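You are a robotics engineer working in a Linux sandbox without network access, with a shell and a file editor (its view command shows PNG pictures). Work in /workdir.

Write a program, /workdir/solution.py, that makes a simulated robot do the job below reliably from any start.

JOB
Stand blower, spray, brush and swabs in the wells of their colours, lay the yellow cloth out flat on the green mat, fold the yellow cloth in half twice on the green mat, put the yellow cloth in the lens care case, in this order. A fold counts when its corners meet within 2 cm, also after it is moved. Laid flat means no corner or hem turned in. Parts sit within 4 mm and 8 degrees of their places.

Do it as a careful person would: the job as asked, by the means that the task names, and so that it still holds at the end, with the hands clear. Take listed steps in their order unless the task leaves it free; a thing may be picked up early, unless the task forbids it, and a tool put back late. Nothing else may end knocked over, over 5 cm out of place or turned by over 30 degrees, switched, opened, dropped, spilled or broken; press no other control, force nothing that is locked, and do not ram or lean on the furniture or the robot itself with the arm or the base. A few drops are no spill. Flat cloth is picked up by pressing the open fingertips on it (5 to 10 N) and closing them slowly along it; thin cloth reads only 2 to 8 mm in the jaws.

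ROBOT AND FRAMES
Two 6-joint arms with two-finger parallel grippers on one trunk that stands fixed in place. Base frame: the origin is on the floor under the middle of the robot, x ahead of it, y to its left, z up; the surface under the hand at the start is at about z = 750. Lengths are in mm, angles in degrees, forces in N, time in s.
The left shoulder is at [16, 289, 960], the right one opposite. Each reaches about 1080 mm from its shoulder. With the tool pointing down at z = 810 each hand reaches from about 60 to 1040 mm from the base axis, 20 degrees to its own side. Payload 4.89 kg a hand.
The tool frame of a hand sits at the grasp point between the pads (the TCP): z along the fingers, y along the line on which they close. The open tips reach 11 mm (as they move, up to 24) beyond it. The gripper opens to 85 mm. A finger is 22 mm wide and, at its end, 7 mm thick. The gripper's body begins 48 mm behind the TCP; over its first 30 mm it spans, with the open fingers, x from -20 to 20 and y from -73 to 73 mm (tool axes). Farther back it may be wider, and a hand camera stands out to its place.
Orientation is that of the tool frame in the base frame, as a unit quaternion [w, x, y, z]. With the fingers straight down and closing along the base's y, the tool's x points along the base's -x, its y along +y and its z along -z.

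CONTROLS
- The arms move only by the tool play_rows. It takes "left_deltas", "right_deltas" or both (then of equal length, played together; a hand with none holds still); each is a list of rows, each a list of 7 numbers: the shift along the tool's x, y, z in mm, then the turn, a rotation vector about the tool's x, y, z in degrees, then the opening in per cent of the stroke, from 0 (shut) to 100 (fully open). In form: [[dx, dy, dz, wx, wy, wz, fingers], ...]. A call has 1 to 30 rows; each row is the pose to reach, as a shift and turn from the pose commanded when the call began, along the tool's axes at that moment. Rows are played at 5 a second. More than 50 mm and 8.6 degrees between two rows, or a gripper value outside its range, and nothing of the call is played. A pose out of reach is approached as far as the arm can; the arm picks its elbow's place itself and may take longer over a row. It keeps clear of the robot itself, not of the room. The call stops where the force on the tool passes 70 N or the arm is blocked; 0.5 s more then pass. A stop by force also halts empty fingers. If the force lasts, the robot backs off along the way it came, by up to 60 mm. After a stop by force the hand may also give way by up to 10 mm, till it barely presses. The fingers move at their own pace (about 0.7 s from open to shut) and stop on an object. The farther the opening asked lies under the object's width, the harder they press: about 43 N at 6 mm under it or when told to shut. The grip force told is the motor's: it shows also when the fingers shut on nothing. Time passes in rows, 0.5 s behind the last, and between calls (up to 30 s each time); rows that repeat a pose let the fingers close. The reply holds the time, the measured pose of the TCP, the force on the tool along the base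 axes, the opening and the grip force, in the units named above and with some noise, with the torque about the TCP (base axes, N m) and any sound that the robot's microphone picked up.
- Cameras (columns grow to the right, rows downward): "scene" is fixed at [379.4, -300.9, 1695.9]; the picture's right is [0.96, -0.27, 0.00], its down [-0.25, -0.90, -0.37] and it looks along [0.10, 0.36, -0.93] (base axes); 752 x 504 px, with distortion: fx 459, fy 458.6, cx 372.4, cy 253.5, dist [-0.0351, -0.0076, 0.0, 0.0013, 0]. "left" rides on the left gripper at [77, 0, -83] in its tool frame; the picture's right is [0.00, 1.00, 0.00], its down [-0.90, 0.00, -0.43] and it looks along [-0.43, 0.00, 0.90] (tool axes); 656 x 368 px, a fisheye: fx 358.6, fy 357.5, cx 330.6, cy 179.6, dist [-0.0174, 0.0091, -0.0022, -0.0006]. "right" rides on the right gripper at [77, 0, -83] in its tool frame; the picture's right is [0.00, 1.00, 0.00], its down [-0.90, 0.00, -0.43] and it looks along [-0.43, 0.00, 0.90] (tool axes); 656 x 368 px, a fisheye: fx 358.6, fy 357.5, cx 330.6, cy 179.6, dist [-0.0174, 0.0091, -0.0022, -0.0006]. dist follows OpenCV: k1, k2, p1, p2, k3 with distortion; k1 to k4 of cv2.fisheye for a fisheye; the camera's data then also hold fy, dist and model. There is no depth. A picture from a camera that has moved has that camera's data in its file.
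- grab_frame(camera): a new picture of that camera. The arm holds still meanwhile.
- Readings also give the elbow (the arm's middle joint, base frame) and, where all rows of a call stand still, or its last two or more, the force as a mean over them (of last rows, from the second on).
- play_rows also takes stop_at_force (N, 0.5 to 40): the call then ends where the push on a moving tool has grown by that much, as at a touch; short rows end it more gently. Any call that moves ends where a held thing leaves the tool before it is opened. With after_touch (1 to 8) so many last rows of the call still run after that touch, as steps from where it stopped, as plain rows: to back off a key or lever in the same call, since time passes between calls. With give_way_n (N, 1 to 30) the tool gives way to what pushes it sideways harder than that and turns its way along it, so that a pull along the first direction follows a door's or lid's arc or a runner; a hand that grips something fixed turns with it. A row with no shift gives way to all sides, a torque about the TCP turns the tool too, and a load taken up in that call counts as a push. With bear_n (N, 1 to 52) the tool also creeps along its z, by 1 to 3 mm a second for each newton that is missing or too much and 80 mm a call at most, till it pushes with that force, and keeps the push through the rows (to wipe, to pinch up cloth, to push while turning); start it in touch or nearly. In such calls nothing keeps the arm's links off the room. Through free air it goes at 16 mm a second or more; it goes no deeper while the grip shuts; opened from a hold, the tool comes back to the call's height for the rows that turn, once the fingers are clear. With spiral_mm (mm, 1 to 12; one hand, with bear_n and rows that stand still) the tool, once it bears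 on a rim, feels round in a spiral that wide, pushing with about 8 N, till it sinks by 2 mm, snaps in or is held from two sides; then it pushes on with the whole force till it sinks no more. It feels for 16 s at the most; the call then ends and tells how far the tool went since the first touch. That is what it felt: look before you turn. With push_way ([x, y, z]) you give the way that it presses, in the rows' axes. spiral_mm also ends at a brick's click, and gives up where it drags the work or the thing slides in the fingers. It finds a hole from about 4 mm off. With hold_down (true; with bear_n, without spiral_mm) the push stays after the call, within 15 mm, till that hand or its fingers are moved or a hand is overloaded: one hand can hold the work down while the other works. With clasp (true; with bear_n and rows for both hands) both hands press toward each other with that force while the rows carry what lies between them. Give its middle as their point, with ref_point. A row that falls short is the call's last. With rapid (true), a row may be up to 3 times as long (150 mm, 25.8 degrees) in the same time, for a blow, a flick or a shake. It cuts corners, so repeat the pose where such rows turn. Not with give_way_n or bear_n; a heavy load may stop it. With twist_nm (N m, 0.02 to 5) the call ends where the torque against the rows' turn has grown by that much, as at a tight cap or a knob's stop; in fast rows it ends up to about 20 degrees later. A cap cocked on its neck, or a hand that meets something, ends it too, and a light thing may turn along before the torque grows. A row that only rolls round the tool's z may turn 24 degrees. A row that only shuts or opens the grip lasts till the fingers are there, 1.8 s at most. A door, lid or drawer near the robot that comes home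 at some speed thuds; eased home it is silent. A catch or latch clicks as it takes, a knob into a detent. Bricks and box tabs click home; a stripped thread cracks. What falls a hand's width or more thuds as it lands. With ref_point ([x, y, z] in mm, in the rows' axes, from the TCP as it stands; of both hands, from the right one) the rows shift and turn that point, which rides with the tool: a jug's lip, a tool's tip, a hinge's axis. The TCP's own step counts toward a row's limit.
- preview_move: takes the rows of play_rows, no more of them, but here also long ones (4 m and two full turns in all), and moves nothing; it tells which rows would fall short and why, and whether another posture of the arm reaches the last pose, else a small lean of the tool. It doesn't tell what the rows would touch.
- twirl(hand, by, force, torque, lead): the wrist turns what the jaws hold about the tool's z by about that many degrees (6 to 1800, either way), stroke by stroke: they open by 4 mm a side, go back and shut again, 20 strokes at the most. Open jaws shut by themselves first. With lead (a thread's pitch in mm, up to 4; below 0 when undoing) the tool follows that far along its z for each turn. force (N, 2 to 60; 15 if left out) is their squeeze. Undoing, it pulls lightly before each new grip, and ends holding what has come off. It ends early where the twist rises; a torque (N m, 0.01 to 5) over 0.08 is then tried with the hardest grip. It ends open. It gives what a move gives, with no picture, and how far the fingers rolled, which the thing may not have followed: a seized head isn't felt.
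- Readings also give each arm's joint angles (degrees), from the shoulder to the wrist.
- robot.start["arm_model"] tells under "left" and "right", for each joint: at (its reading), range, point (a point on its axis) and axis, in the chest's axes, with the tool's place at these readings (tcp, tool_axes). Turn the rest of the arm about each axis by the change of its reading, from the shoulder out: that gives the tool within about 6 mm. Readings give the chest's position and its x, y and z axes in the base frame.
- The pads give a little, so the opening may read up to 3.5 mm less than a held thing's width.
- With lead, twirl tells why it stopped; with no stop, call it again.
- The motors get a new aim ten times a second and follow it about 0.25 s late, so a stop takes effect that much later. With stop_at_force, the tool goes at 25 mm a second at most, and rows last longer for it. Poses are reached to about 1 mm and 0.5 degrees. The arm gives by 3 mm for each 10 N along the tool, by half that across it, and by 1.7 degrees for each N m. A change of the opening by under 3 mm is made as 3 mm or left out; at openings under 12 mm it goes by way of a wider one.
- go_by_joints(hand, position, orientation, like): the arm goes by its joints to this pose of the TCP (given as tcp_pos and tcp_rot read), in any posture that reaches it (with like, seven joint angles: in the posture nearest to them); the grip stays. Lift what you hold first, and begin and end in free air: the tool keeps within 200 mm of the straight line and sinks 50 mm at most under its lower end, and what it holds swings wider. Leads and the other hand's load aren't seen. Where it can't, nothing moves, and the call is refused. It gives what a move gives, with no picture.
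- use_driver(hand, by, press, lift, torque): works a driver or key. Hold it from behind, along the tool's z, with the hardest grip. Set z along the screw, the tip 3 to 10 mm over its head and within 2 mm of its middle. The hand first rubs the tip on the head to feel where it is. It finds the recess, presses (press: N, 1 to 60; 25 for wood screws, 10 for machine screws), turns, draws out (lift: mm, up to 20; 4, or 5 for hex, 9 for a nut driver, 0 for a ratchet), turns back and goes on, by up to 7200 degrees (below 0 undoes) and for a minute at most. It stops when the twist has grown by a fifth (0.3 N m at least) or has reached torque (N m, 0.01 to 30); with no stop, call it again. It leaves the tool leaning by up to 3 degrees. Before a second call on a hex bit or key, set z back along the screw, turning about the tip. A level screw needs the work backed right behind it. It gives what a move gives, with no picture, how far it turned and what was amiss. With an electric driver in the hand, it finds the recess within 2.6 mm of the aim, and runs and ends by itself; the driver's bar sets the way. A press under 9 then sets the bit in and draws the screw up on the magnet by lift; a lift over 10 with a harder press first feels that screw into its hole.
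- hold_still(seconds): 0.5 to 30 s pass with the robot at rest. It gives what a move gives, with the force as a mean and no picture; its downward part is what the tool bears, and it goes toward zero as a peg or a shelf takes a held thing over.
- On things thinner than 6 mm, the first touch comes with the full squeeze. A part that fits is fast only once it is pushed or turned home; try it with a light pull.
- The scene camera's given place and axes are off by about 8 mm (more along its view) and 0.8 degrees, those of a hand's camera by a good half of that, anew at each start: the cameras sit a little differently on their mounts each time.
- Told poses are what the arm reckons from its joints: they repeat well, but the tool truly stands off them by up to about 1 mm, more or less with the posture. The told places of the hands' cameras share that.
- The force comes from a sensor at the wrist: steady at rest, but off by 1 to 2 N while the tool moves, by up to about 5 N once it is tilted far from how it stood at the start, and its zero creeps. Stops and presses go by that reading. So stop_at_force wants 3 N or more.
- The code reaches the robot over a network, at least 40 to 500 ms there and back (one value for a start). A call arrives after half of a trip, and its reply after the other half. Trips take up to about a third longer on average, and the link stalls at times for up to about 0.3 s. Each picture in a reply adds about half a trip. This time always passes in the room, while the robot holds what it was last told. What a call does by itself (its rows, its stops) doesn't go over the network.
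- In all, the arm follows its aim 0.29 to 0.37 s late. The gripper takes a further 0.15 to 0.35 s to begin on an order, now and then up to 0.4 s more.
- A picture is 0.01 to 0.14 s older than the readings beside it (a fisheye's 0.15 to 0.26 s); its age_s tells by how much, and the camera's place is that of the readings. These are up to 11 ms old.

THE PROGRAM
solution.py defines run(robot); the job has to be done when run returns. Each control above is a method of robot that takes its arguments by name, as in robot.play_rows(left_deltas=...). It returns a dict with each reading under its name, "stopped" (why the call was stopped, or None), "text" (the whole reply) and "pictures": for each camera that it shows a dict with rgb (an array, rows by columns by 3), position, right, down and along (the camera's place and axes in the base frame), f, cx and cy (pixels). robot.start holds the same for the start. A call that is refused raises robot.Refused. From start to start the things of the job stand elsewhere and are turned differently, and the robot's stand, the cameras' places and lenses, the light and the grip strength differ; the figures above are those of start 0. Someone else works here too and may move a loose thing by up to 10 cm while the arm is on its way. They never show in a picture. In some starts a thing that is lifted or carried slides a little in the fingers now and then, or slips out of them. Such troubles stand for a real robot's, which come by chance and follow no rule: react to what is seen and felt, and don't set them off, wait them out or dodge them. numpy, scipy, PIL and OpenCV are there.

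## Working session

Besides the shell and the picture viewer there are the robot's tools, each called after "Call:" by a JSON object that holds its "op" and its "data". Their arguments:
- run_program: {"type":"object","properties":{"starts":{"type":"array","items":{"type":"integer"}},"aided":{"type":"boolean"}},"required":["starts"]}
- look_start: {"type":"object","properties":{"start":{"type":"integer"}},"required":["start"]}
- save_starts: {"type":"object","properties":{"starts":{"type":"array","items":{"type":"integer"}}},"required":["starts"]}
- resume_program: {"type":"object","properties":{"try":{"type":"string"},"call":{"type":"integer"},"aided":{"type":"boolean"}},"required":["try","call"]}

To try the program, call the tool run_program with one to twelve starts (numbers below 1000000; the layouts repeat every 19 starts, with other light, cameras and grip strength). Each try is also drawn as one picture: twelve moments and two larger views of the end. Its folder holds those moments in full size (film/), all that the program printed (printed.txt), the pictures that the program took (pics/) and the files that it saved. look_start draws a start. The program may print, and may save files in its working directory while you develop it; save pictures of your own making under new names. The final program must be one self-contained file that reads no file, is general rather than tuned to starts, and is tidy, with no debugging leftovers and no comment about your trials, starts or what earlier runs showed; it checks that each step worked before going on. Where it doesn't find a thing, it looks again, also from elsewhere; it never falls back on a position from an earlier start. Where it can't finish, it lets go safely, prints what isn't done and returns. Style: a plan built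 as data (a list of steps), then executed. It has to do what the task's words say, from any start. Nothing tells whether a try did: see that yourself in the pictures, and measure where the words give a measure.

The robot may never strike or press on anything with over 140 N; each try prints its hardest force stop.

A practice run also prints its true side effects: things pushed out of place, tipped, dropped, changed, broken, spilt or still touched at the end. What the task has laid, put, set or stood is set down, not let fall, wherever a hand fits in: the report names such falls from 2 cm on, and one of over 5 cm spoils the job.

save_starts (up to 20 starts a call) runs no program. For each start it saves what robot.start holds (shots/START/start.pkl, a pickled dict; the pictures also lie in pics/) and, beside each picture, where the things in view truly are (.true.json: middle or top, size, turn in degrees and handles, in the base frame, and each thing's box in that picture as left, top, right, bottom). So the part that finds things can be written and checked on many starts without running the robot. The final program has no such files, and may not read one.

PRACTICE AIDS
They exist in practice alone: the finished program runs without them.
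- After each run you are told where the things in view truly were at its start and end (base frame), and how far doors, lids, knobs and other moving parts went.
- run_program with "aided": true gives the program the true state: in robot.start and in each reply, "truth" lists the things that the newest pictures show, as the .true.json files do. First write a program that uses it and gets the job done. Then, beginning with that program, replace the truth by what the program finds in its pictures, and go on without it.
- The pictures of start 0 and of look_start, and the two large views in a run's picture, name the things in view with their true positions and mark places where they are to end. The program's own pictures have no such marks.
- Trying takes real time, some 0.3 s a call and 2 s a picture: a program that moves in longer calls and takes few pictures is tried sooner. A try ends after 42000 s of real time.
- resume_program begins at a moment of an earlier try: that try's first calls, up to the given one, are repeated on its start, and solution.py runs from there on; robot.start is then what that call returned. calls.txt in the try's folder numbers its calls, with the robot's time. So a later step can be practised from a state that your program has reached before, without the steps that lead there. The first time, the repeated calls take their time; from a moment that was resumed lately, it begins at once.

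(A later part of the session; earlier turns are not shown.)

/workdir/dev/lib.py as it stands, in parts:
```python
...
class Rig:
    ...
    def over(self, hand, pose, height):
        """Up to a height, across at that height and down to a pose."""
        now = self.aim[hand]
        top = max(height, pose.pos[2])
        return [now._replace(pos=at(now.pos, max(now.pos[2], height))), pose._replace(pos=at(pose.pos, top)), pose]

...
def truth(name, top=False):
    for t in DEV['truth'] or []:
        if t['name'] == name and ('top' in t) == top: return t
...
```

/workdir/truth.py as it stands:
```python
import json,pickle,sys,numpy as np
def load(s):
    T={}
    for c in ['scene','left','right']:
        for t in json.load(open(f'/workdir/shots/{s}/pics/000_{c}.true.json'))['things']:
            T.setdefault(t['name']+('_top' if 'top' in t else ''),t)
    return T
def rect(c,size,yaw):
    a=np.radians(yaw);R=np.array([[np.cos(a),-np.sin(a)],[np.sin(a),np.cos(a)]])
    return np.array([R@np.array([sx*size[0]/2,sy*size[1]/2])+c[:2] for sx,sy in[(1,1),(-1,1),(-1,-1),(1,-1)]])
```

View /tmp/m.jpg

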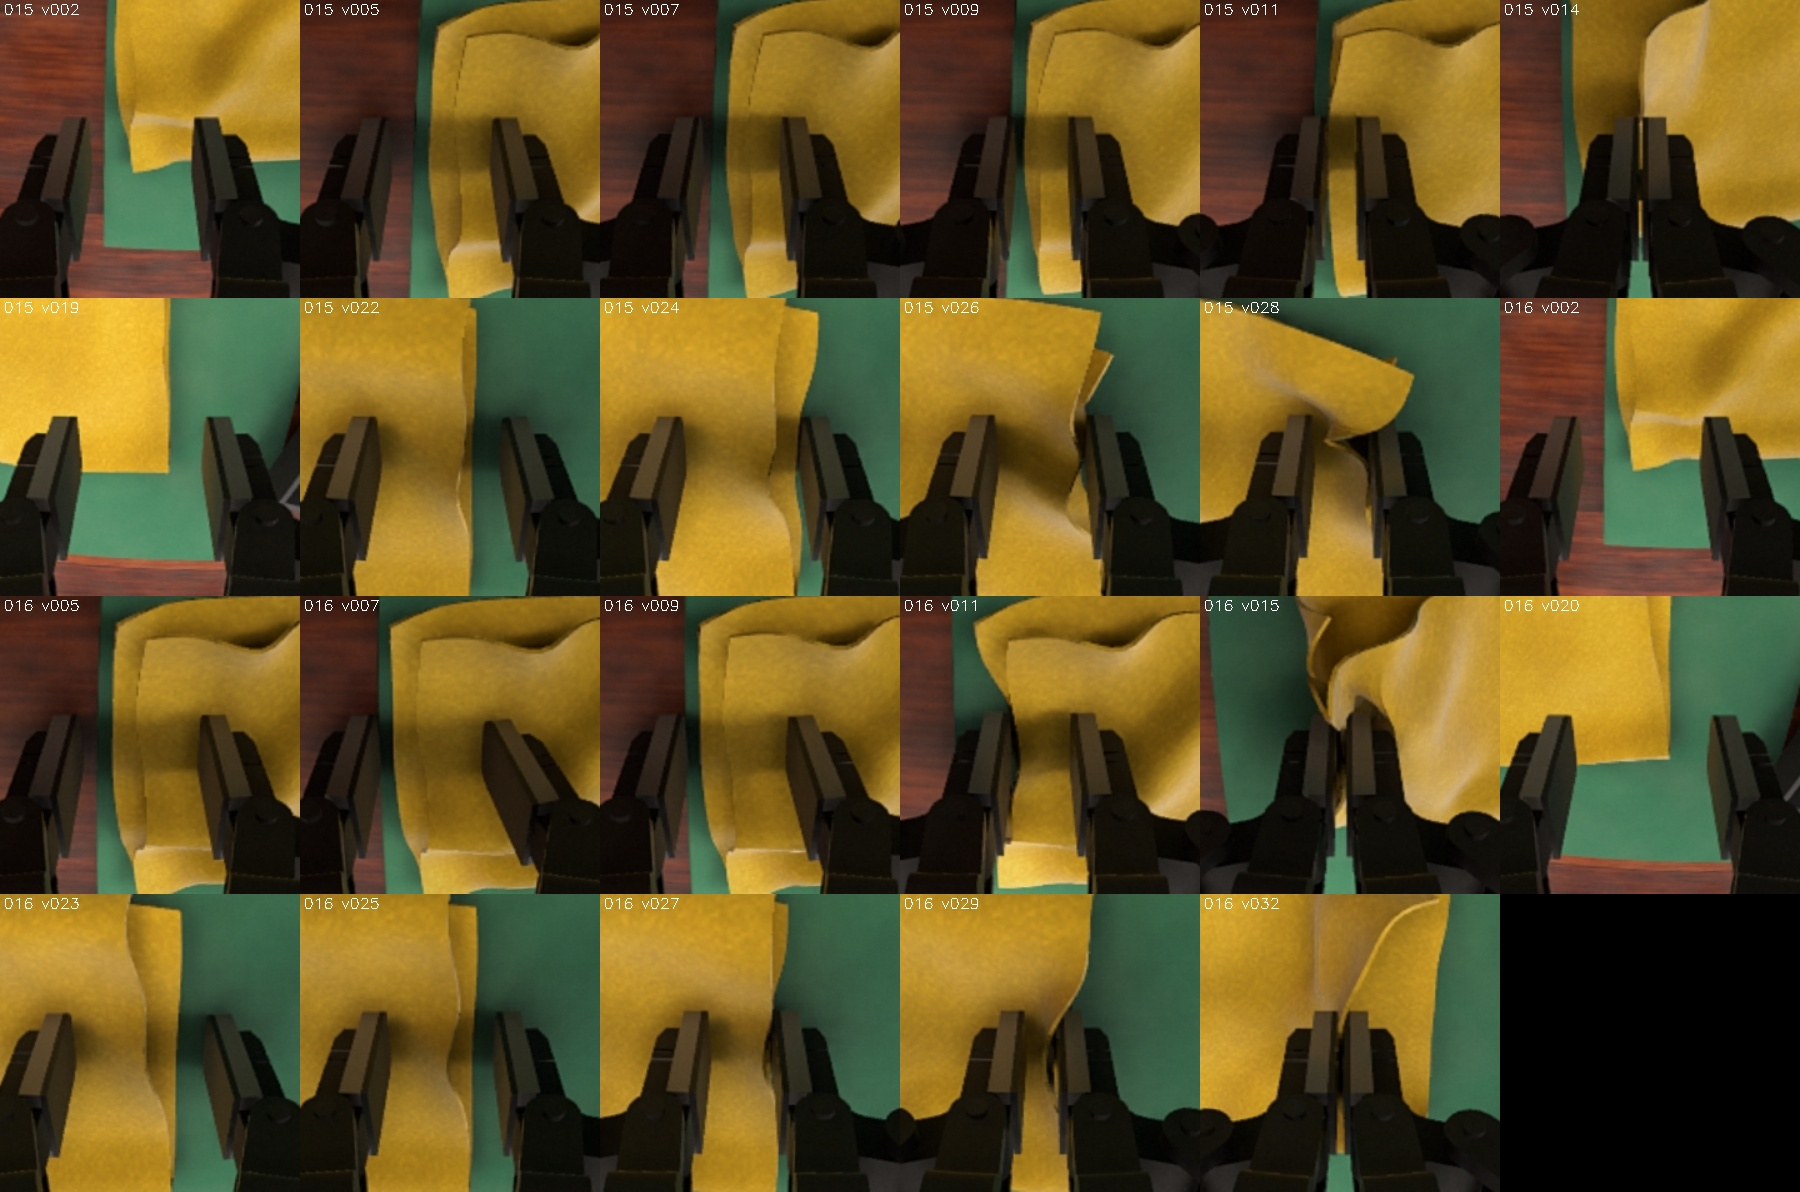

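```bash
cd /workdir; grep -E "move" runs/015_start64/log.txt | sed 's/array//g; s/  */ /g' | cut -c1-250 | tail -11; echo;  grep -E "move" runs/016_start64/log.txt | sed 's/array//g; s/  */ /g' | cut -c1-200 | tail -10; python3 - <<'EOF'
import pickle,cv2,numpy as np
fs=['015_start64/v022','015_start64/v024','015_start64/v026','015_start64/v028','016_start64/v027','016_start64/v029']
ims=[cv2.resize(pickle.load(open(f'/workdir/runs/{f}_right.pkl','rb'))['pic']['rgb'][110:368,220:450],None,fx=2.4,fy=2.4,interpolation=cv2.INTER_CUBIC) for f in fs]
im=np.vstack([np.hstack(ims[:3]),np.hstack(ims[3:])]); im=(255*(im/255.)**0.6).astype(np.uint8)
cv2.imwrite('/tmp/m.jpg',im[...,::-1])
EOF
```

```text
[18 347.6|253] move None {} ('right', ([530.2, 88.2, 860.5]), ([-0.4, -0.8, -0.2]), 36.7)
[20 349.6|261] move None {} ('right', ([529.2, 91.2, 780.3]), ([-0.1, -0.4, -0.7]), 36.7)
[21 351.9|279] move None {'bear_n': 10} ('right', ([529.1, 91.9, 775.8]), ([-2.2, -1.8, 10.7]), 37.6)
[23 354.3|300] move None {'bear_n': 10} ('right', ([529.9, 80.6, 775.9]), ([-1.5, 5.6, 10.1]), 35.6)
[25 355.6|313] move None {'bear_n': 10} ('right', ([530.6, 78.2, 776.8]), ([-1.3, 1.1, 10.6]), 26.4)
[27 356.8|327] move None {'bear_n': 10} ('right', ([531.3, 76.9, 777.4]), ([-0.8, -4.6, 11.7]), 16.5)
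[29 358.2|343] move None {'bear_n': 10} ('right', ([530.9, 76.6, 777.8]), ([-0.3, -5.8, 11.1]), 8.8)
[30 363.9|414] move None {'bear_n': 10} ('right', ([530.9, 77. , 777.9]), ([-0.2, -5.3, 9.1]), 8.4)
[31 365.0|430] move stopped in row 4 (right hand): the held thing left the tool; the commanded pose is now the measured one {} ('right', ([531.7, 57.8, 807.4]), ([ 0.2, -0.7, -0.9]), 1.5)
[32 366.9|444] move None {} ('right', ([531.8, 57.4, 807.1]), ([-0.3, -0.5, -0.8]), 40.7)
[33 368.2|447] move None {} ('right', ([531.7, 57.3, 867.6]), ([-0.3, -0.4, -0.8]), 40.7)

[21 356.9|351] move None {} ('right', ([529.5, 89.9, 780.1]), ([-0.2, -0.1, -0.6]), 40.0)
[22 359.2|373] move None {'bear_n': 15} ('right', ([529.4, 90.8, 775.4]), ([-4.7, 1.4, 15.1]), 41.1)
[24 360.6|392] move None {'bear_n': 15} ('right', ([529.7, 92.1, 776.7]), ([-3.2, 4.2, 14.1]), 31.2)
[26 362.2|416] move None {'bear_n': 15} ('right', ([530.3, 89.7, 777. ]), ([-1.4, -1.6, 15.1]), 18.7)
[28 363.5|435] move None {'bear_n': 15} ('right', ([530.5, 91.4, 777.8]), ([-1.7, 3.7, 16.5]), 9.7)
[30 369.3|505] move None {'bear_n': 15} ('right', ([530.3, 91.7, 778. ]), ([-0.5, 6.6, 13.4]), 3.3)
[31 371.0|526] move None {} ('right', ([531. , 69.9, 805.7]), ([-0.1, -0.2, -0.8]), 2.0)
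[33 372.4|542] move None {} ('right', ([530. , 90.7, 779.3]), ([-0.1, -0.3, -0.2]), 2.0)
[34 374.3|560] move None {} ('right', ([530.5, 91.3, 779.3]), ([-0.1, 0.1, -0.6]), 40.0)
[35 375.6|567] move None {} ('right', ([530.1, 91.2, 839.1]), ([ 0. , 0. , -0.9]), 40.0)
```

View /tmp/m.jpg

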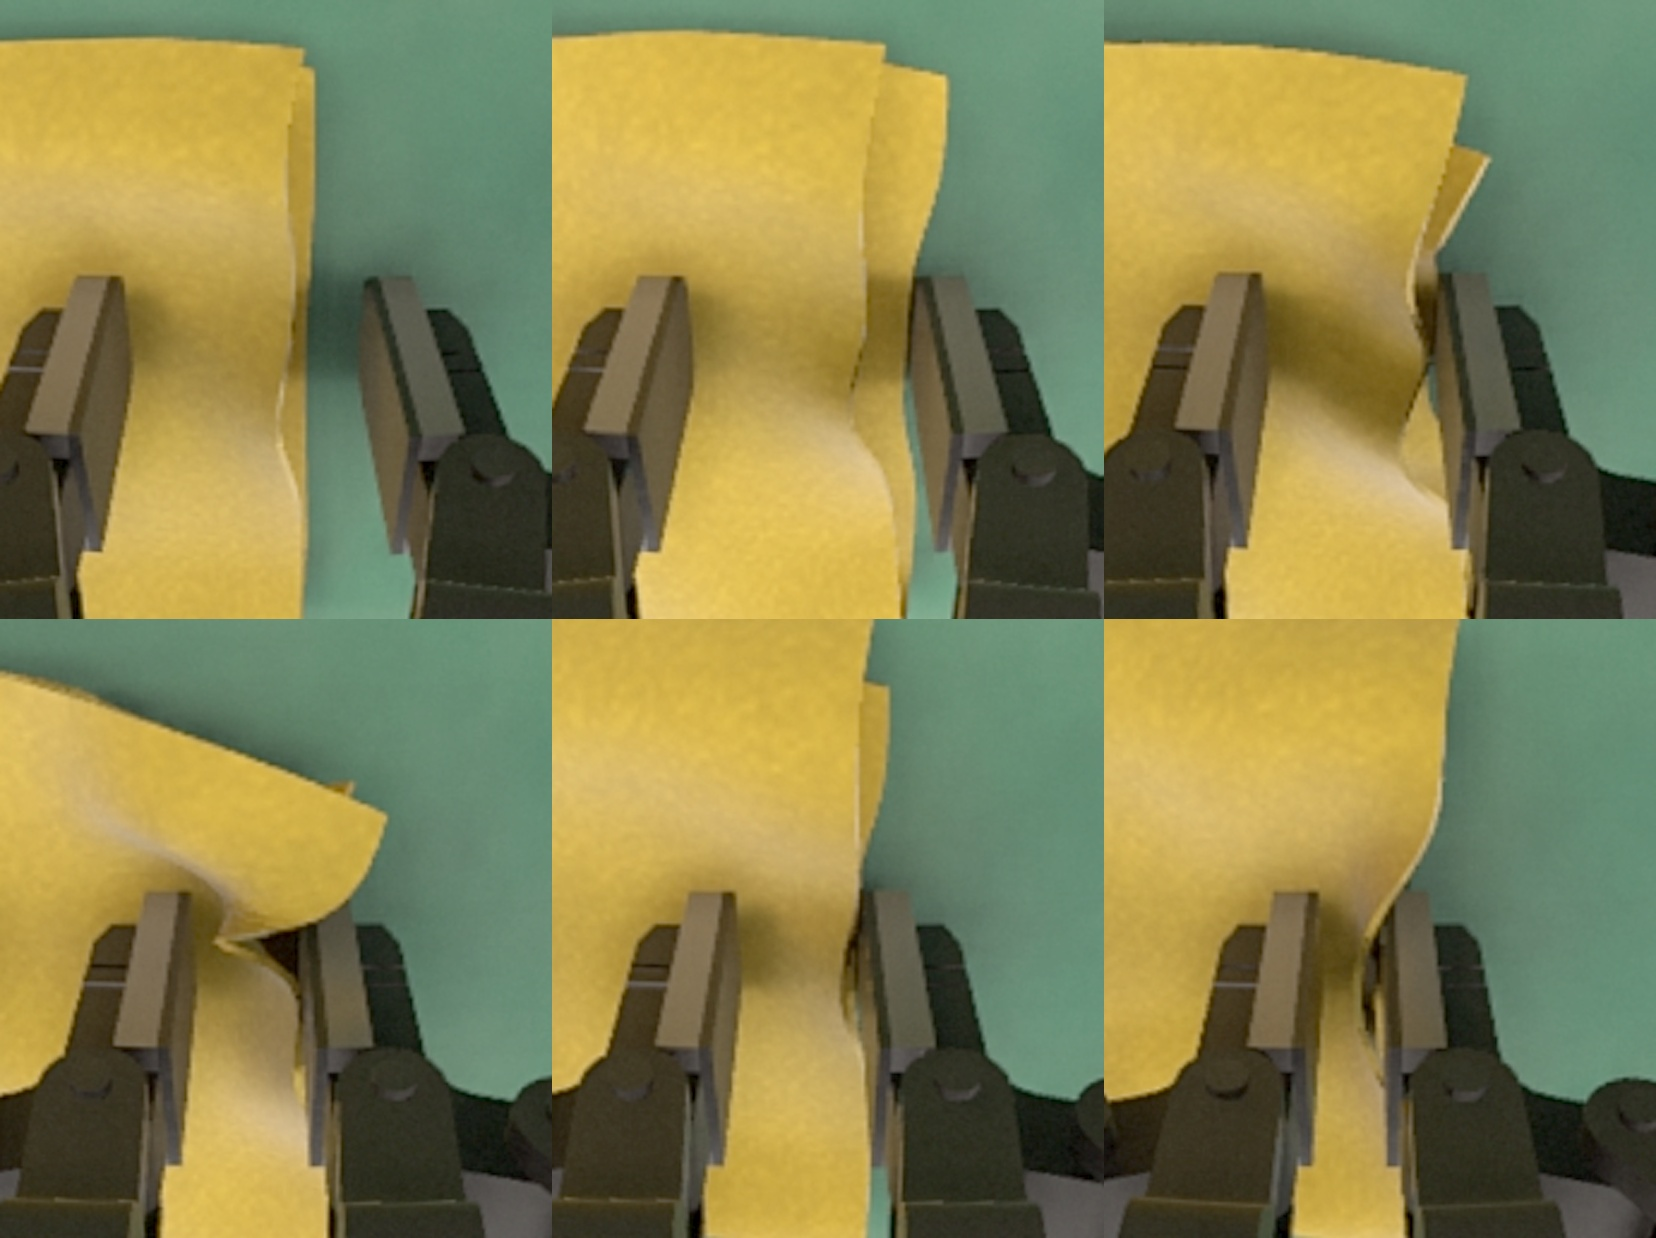

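```bash
cd /workdir
python3 - <<'EOF'
import truth
for s in range(19):
    t=truth.load(s); print(s, t['green mat_top']['top'][:2], t['green mat_top']['yaw'], 'case', t['lens care case']['centre'][:2], t['lens care case']['yaw'], 'cloth', t['yellow cloth']['centre'][:2])
EOF
python3 dev/cm.py 5 007:28 007:42 007:49 007:64 007:73
```

```text
0 [544.0, 60.0] -90.0 case [581.0, 244.0] -1.0 cloth [618.0, -223.0]
1 [544.0, 10.0] -90.0 case [565.0, 178.0] 69.0 cloth [639.0, -291.0]
2 [594.0, 60.0] -90.0 case [632.0, 308.0] 0.0 cloth [674.0, -245.0]
3 [694.0, 60.0] -90.0 case [794.0, 278.0] 92.0 cloth [736.0, -294.0]
4 [494.0, 110.0] -90.0 case [523.0, 428.0] 93.0 cloth [589.0, -212.0]
5 [644.0, 60.0] -90.0 case [655.0, 334.0] 18.0 cloth [719.0, -285.0]
6 [694.0, 10.0] -90.0 case [779.0, 188.0] -112.0 cloth [755.0, -268.0]
7 [544.0, 10.0] -90.0 case [563.0, 177.0] -19.0 cloth [618.0, -301.0]
8 [494.0, 60.0] -90.0 case [535.0, 241.0] 98.0 cloth [576.0, -239.0]
9 [644.0, 60.0] -90.0 case [654.0, 271.0] -32.0 cloth [724.0, -219.0]
10 [644.0, 10.0] -90.0 case [677.0, 358.0] -167.0 cloth [724.0, -309.0]
11 [544.0, 60.0] -90.0 case [635.0, 244.0] -118.0 cloth [648.0, -225.0]
12 [544.0, 110.0] -90.0 case [568.0, 440.0] 29.0 cloth [633.0, -184.0]
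13 [644.0, 60.0] -90.0 case [686.0, 236.0] 17.0 cloth [704.0, -283.0]
14 [494.0, 10.0] -90.0 case [593.0, 179.0] 41.0 cloth [565.0, -315.0]
15 [494.0, 10.0] -90.0 case [517.0, 356.0] 20.0 cloth [567.0, -329.0]
16 [694.0, 10.0] -90.0 case [718.0, 335.0] -176.0 cloth [785.0, -330.0]
17 [694.0, 10.0] -90.0 case [797.0, 215.0] 80.0 cloth [781.0, -315.0]
18 [494.0, 160.0] -90.0 case [513.0, 549.0] 167.0 cloth [576.0, -195.0]
```

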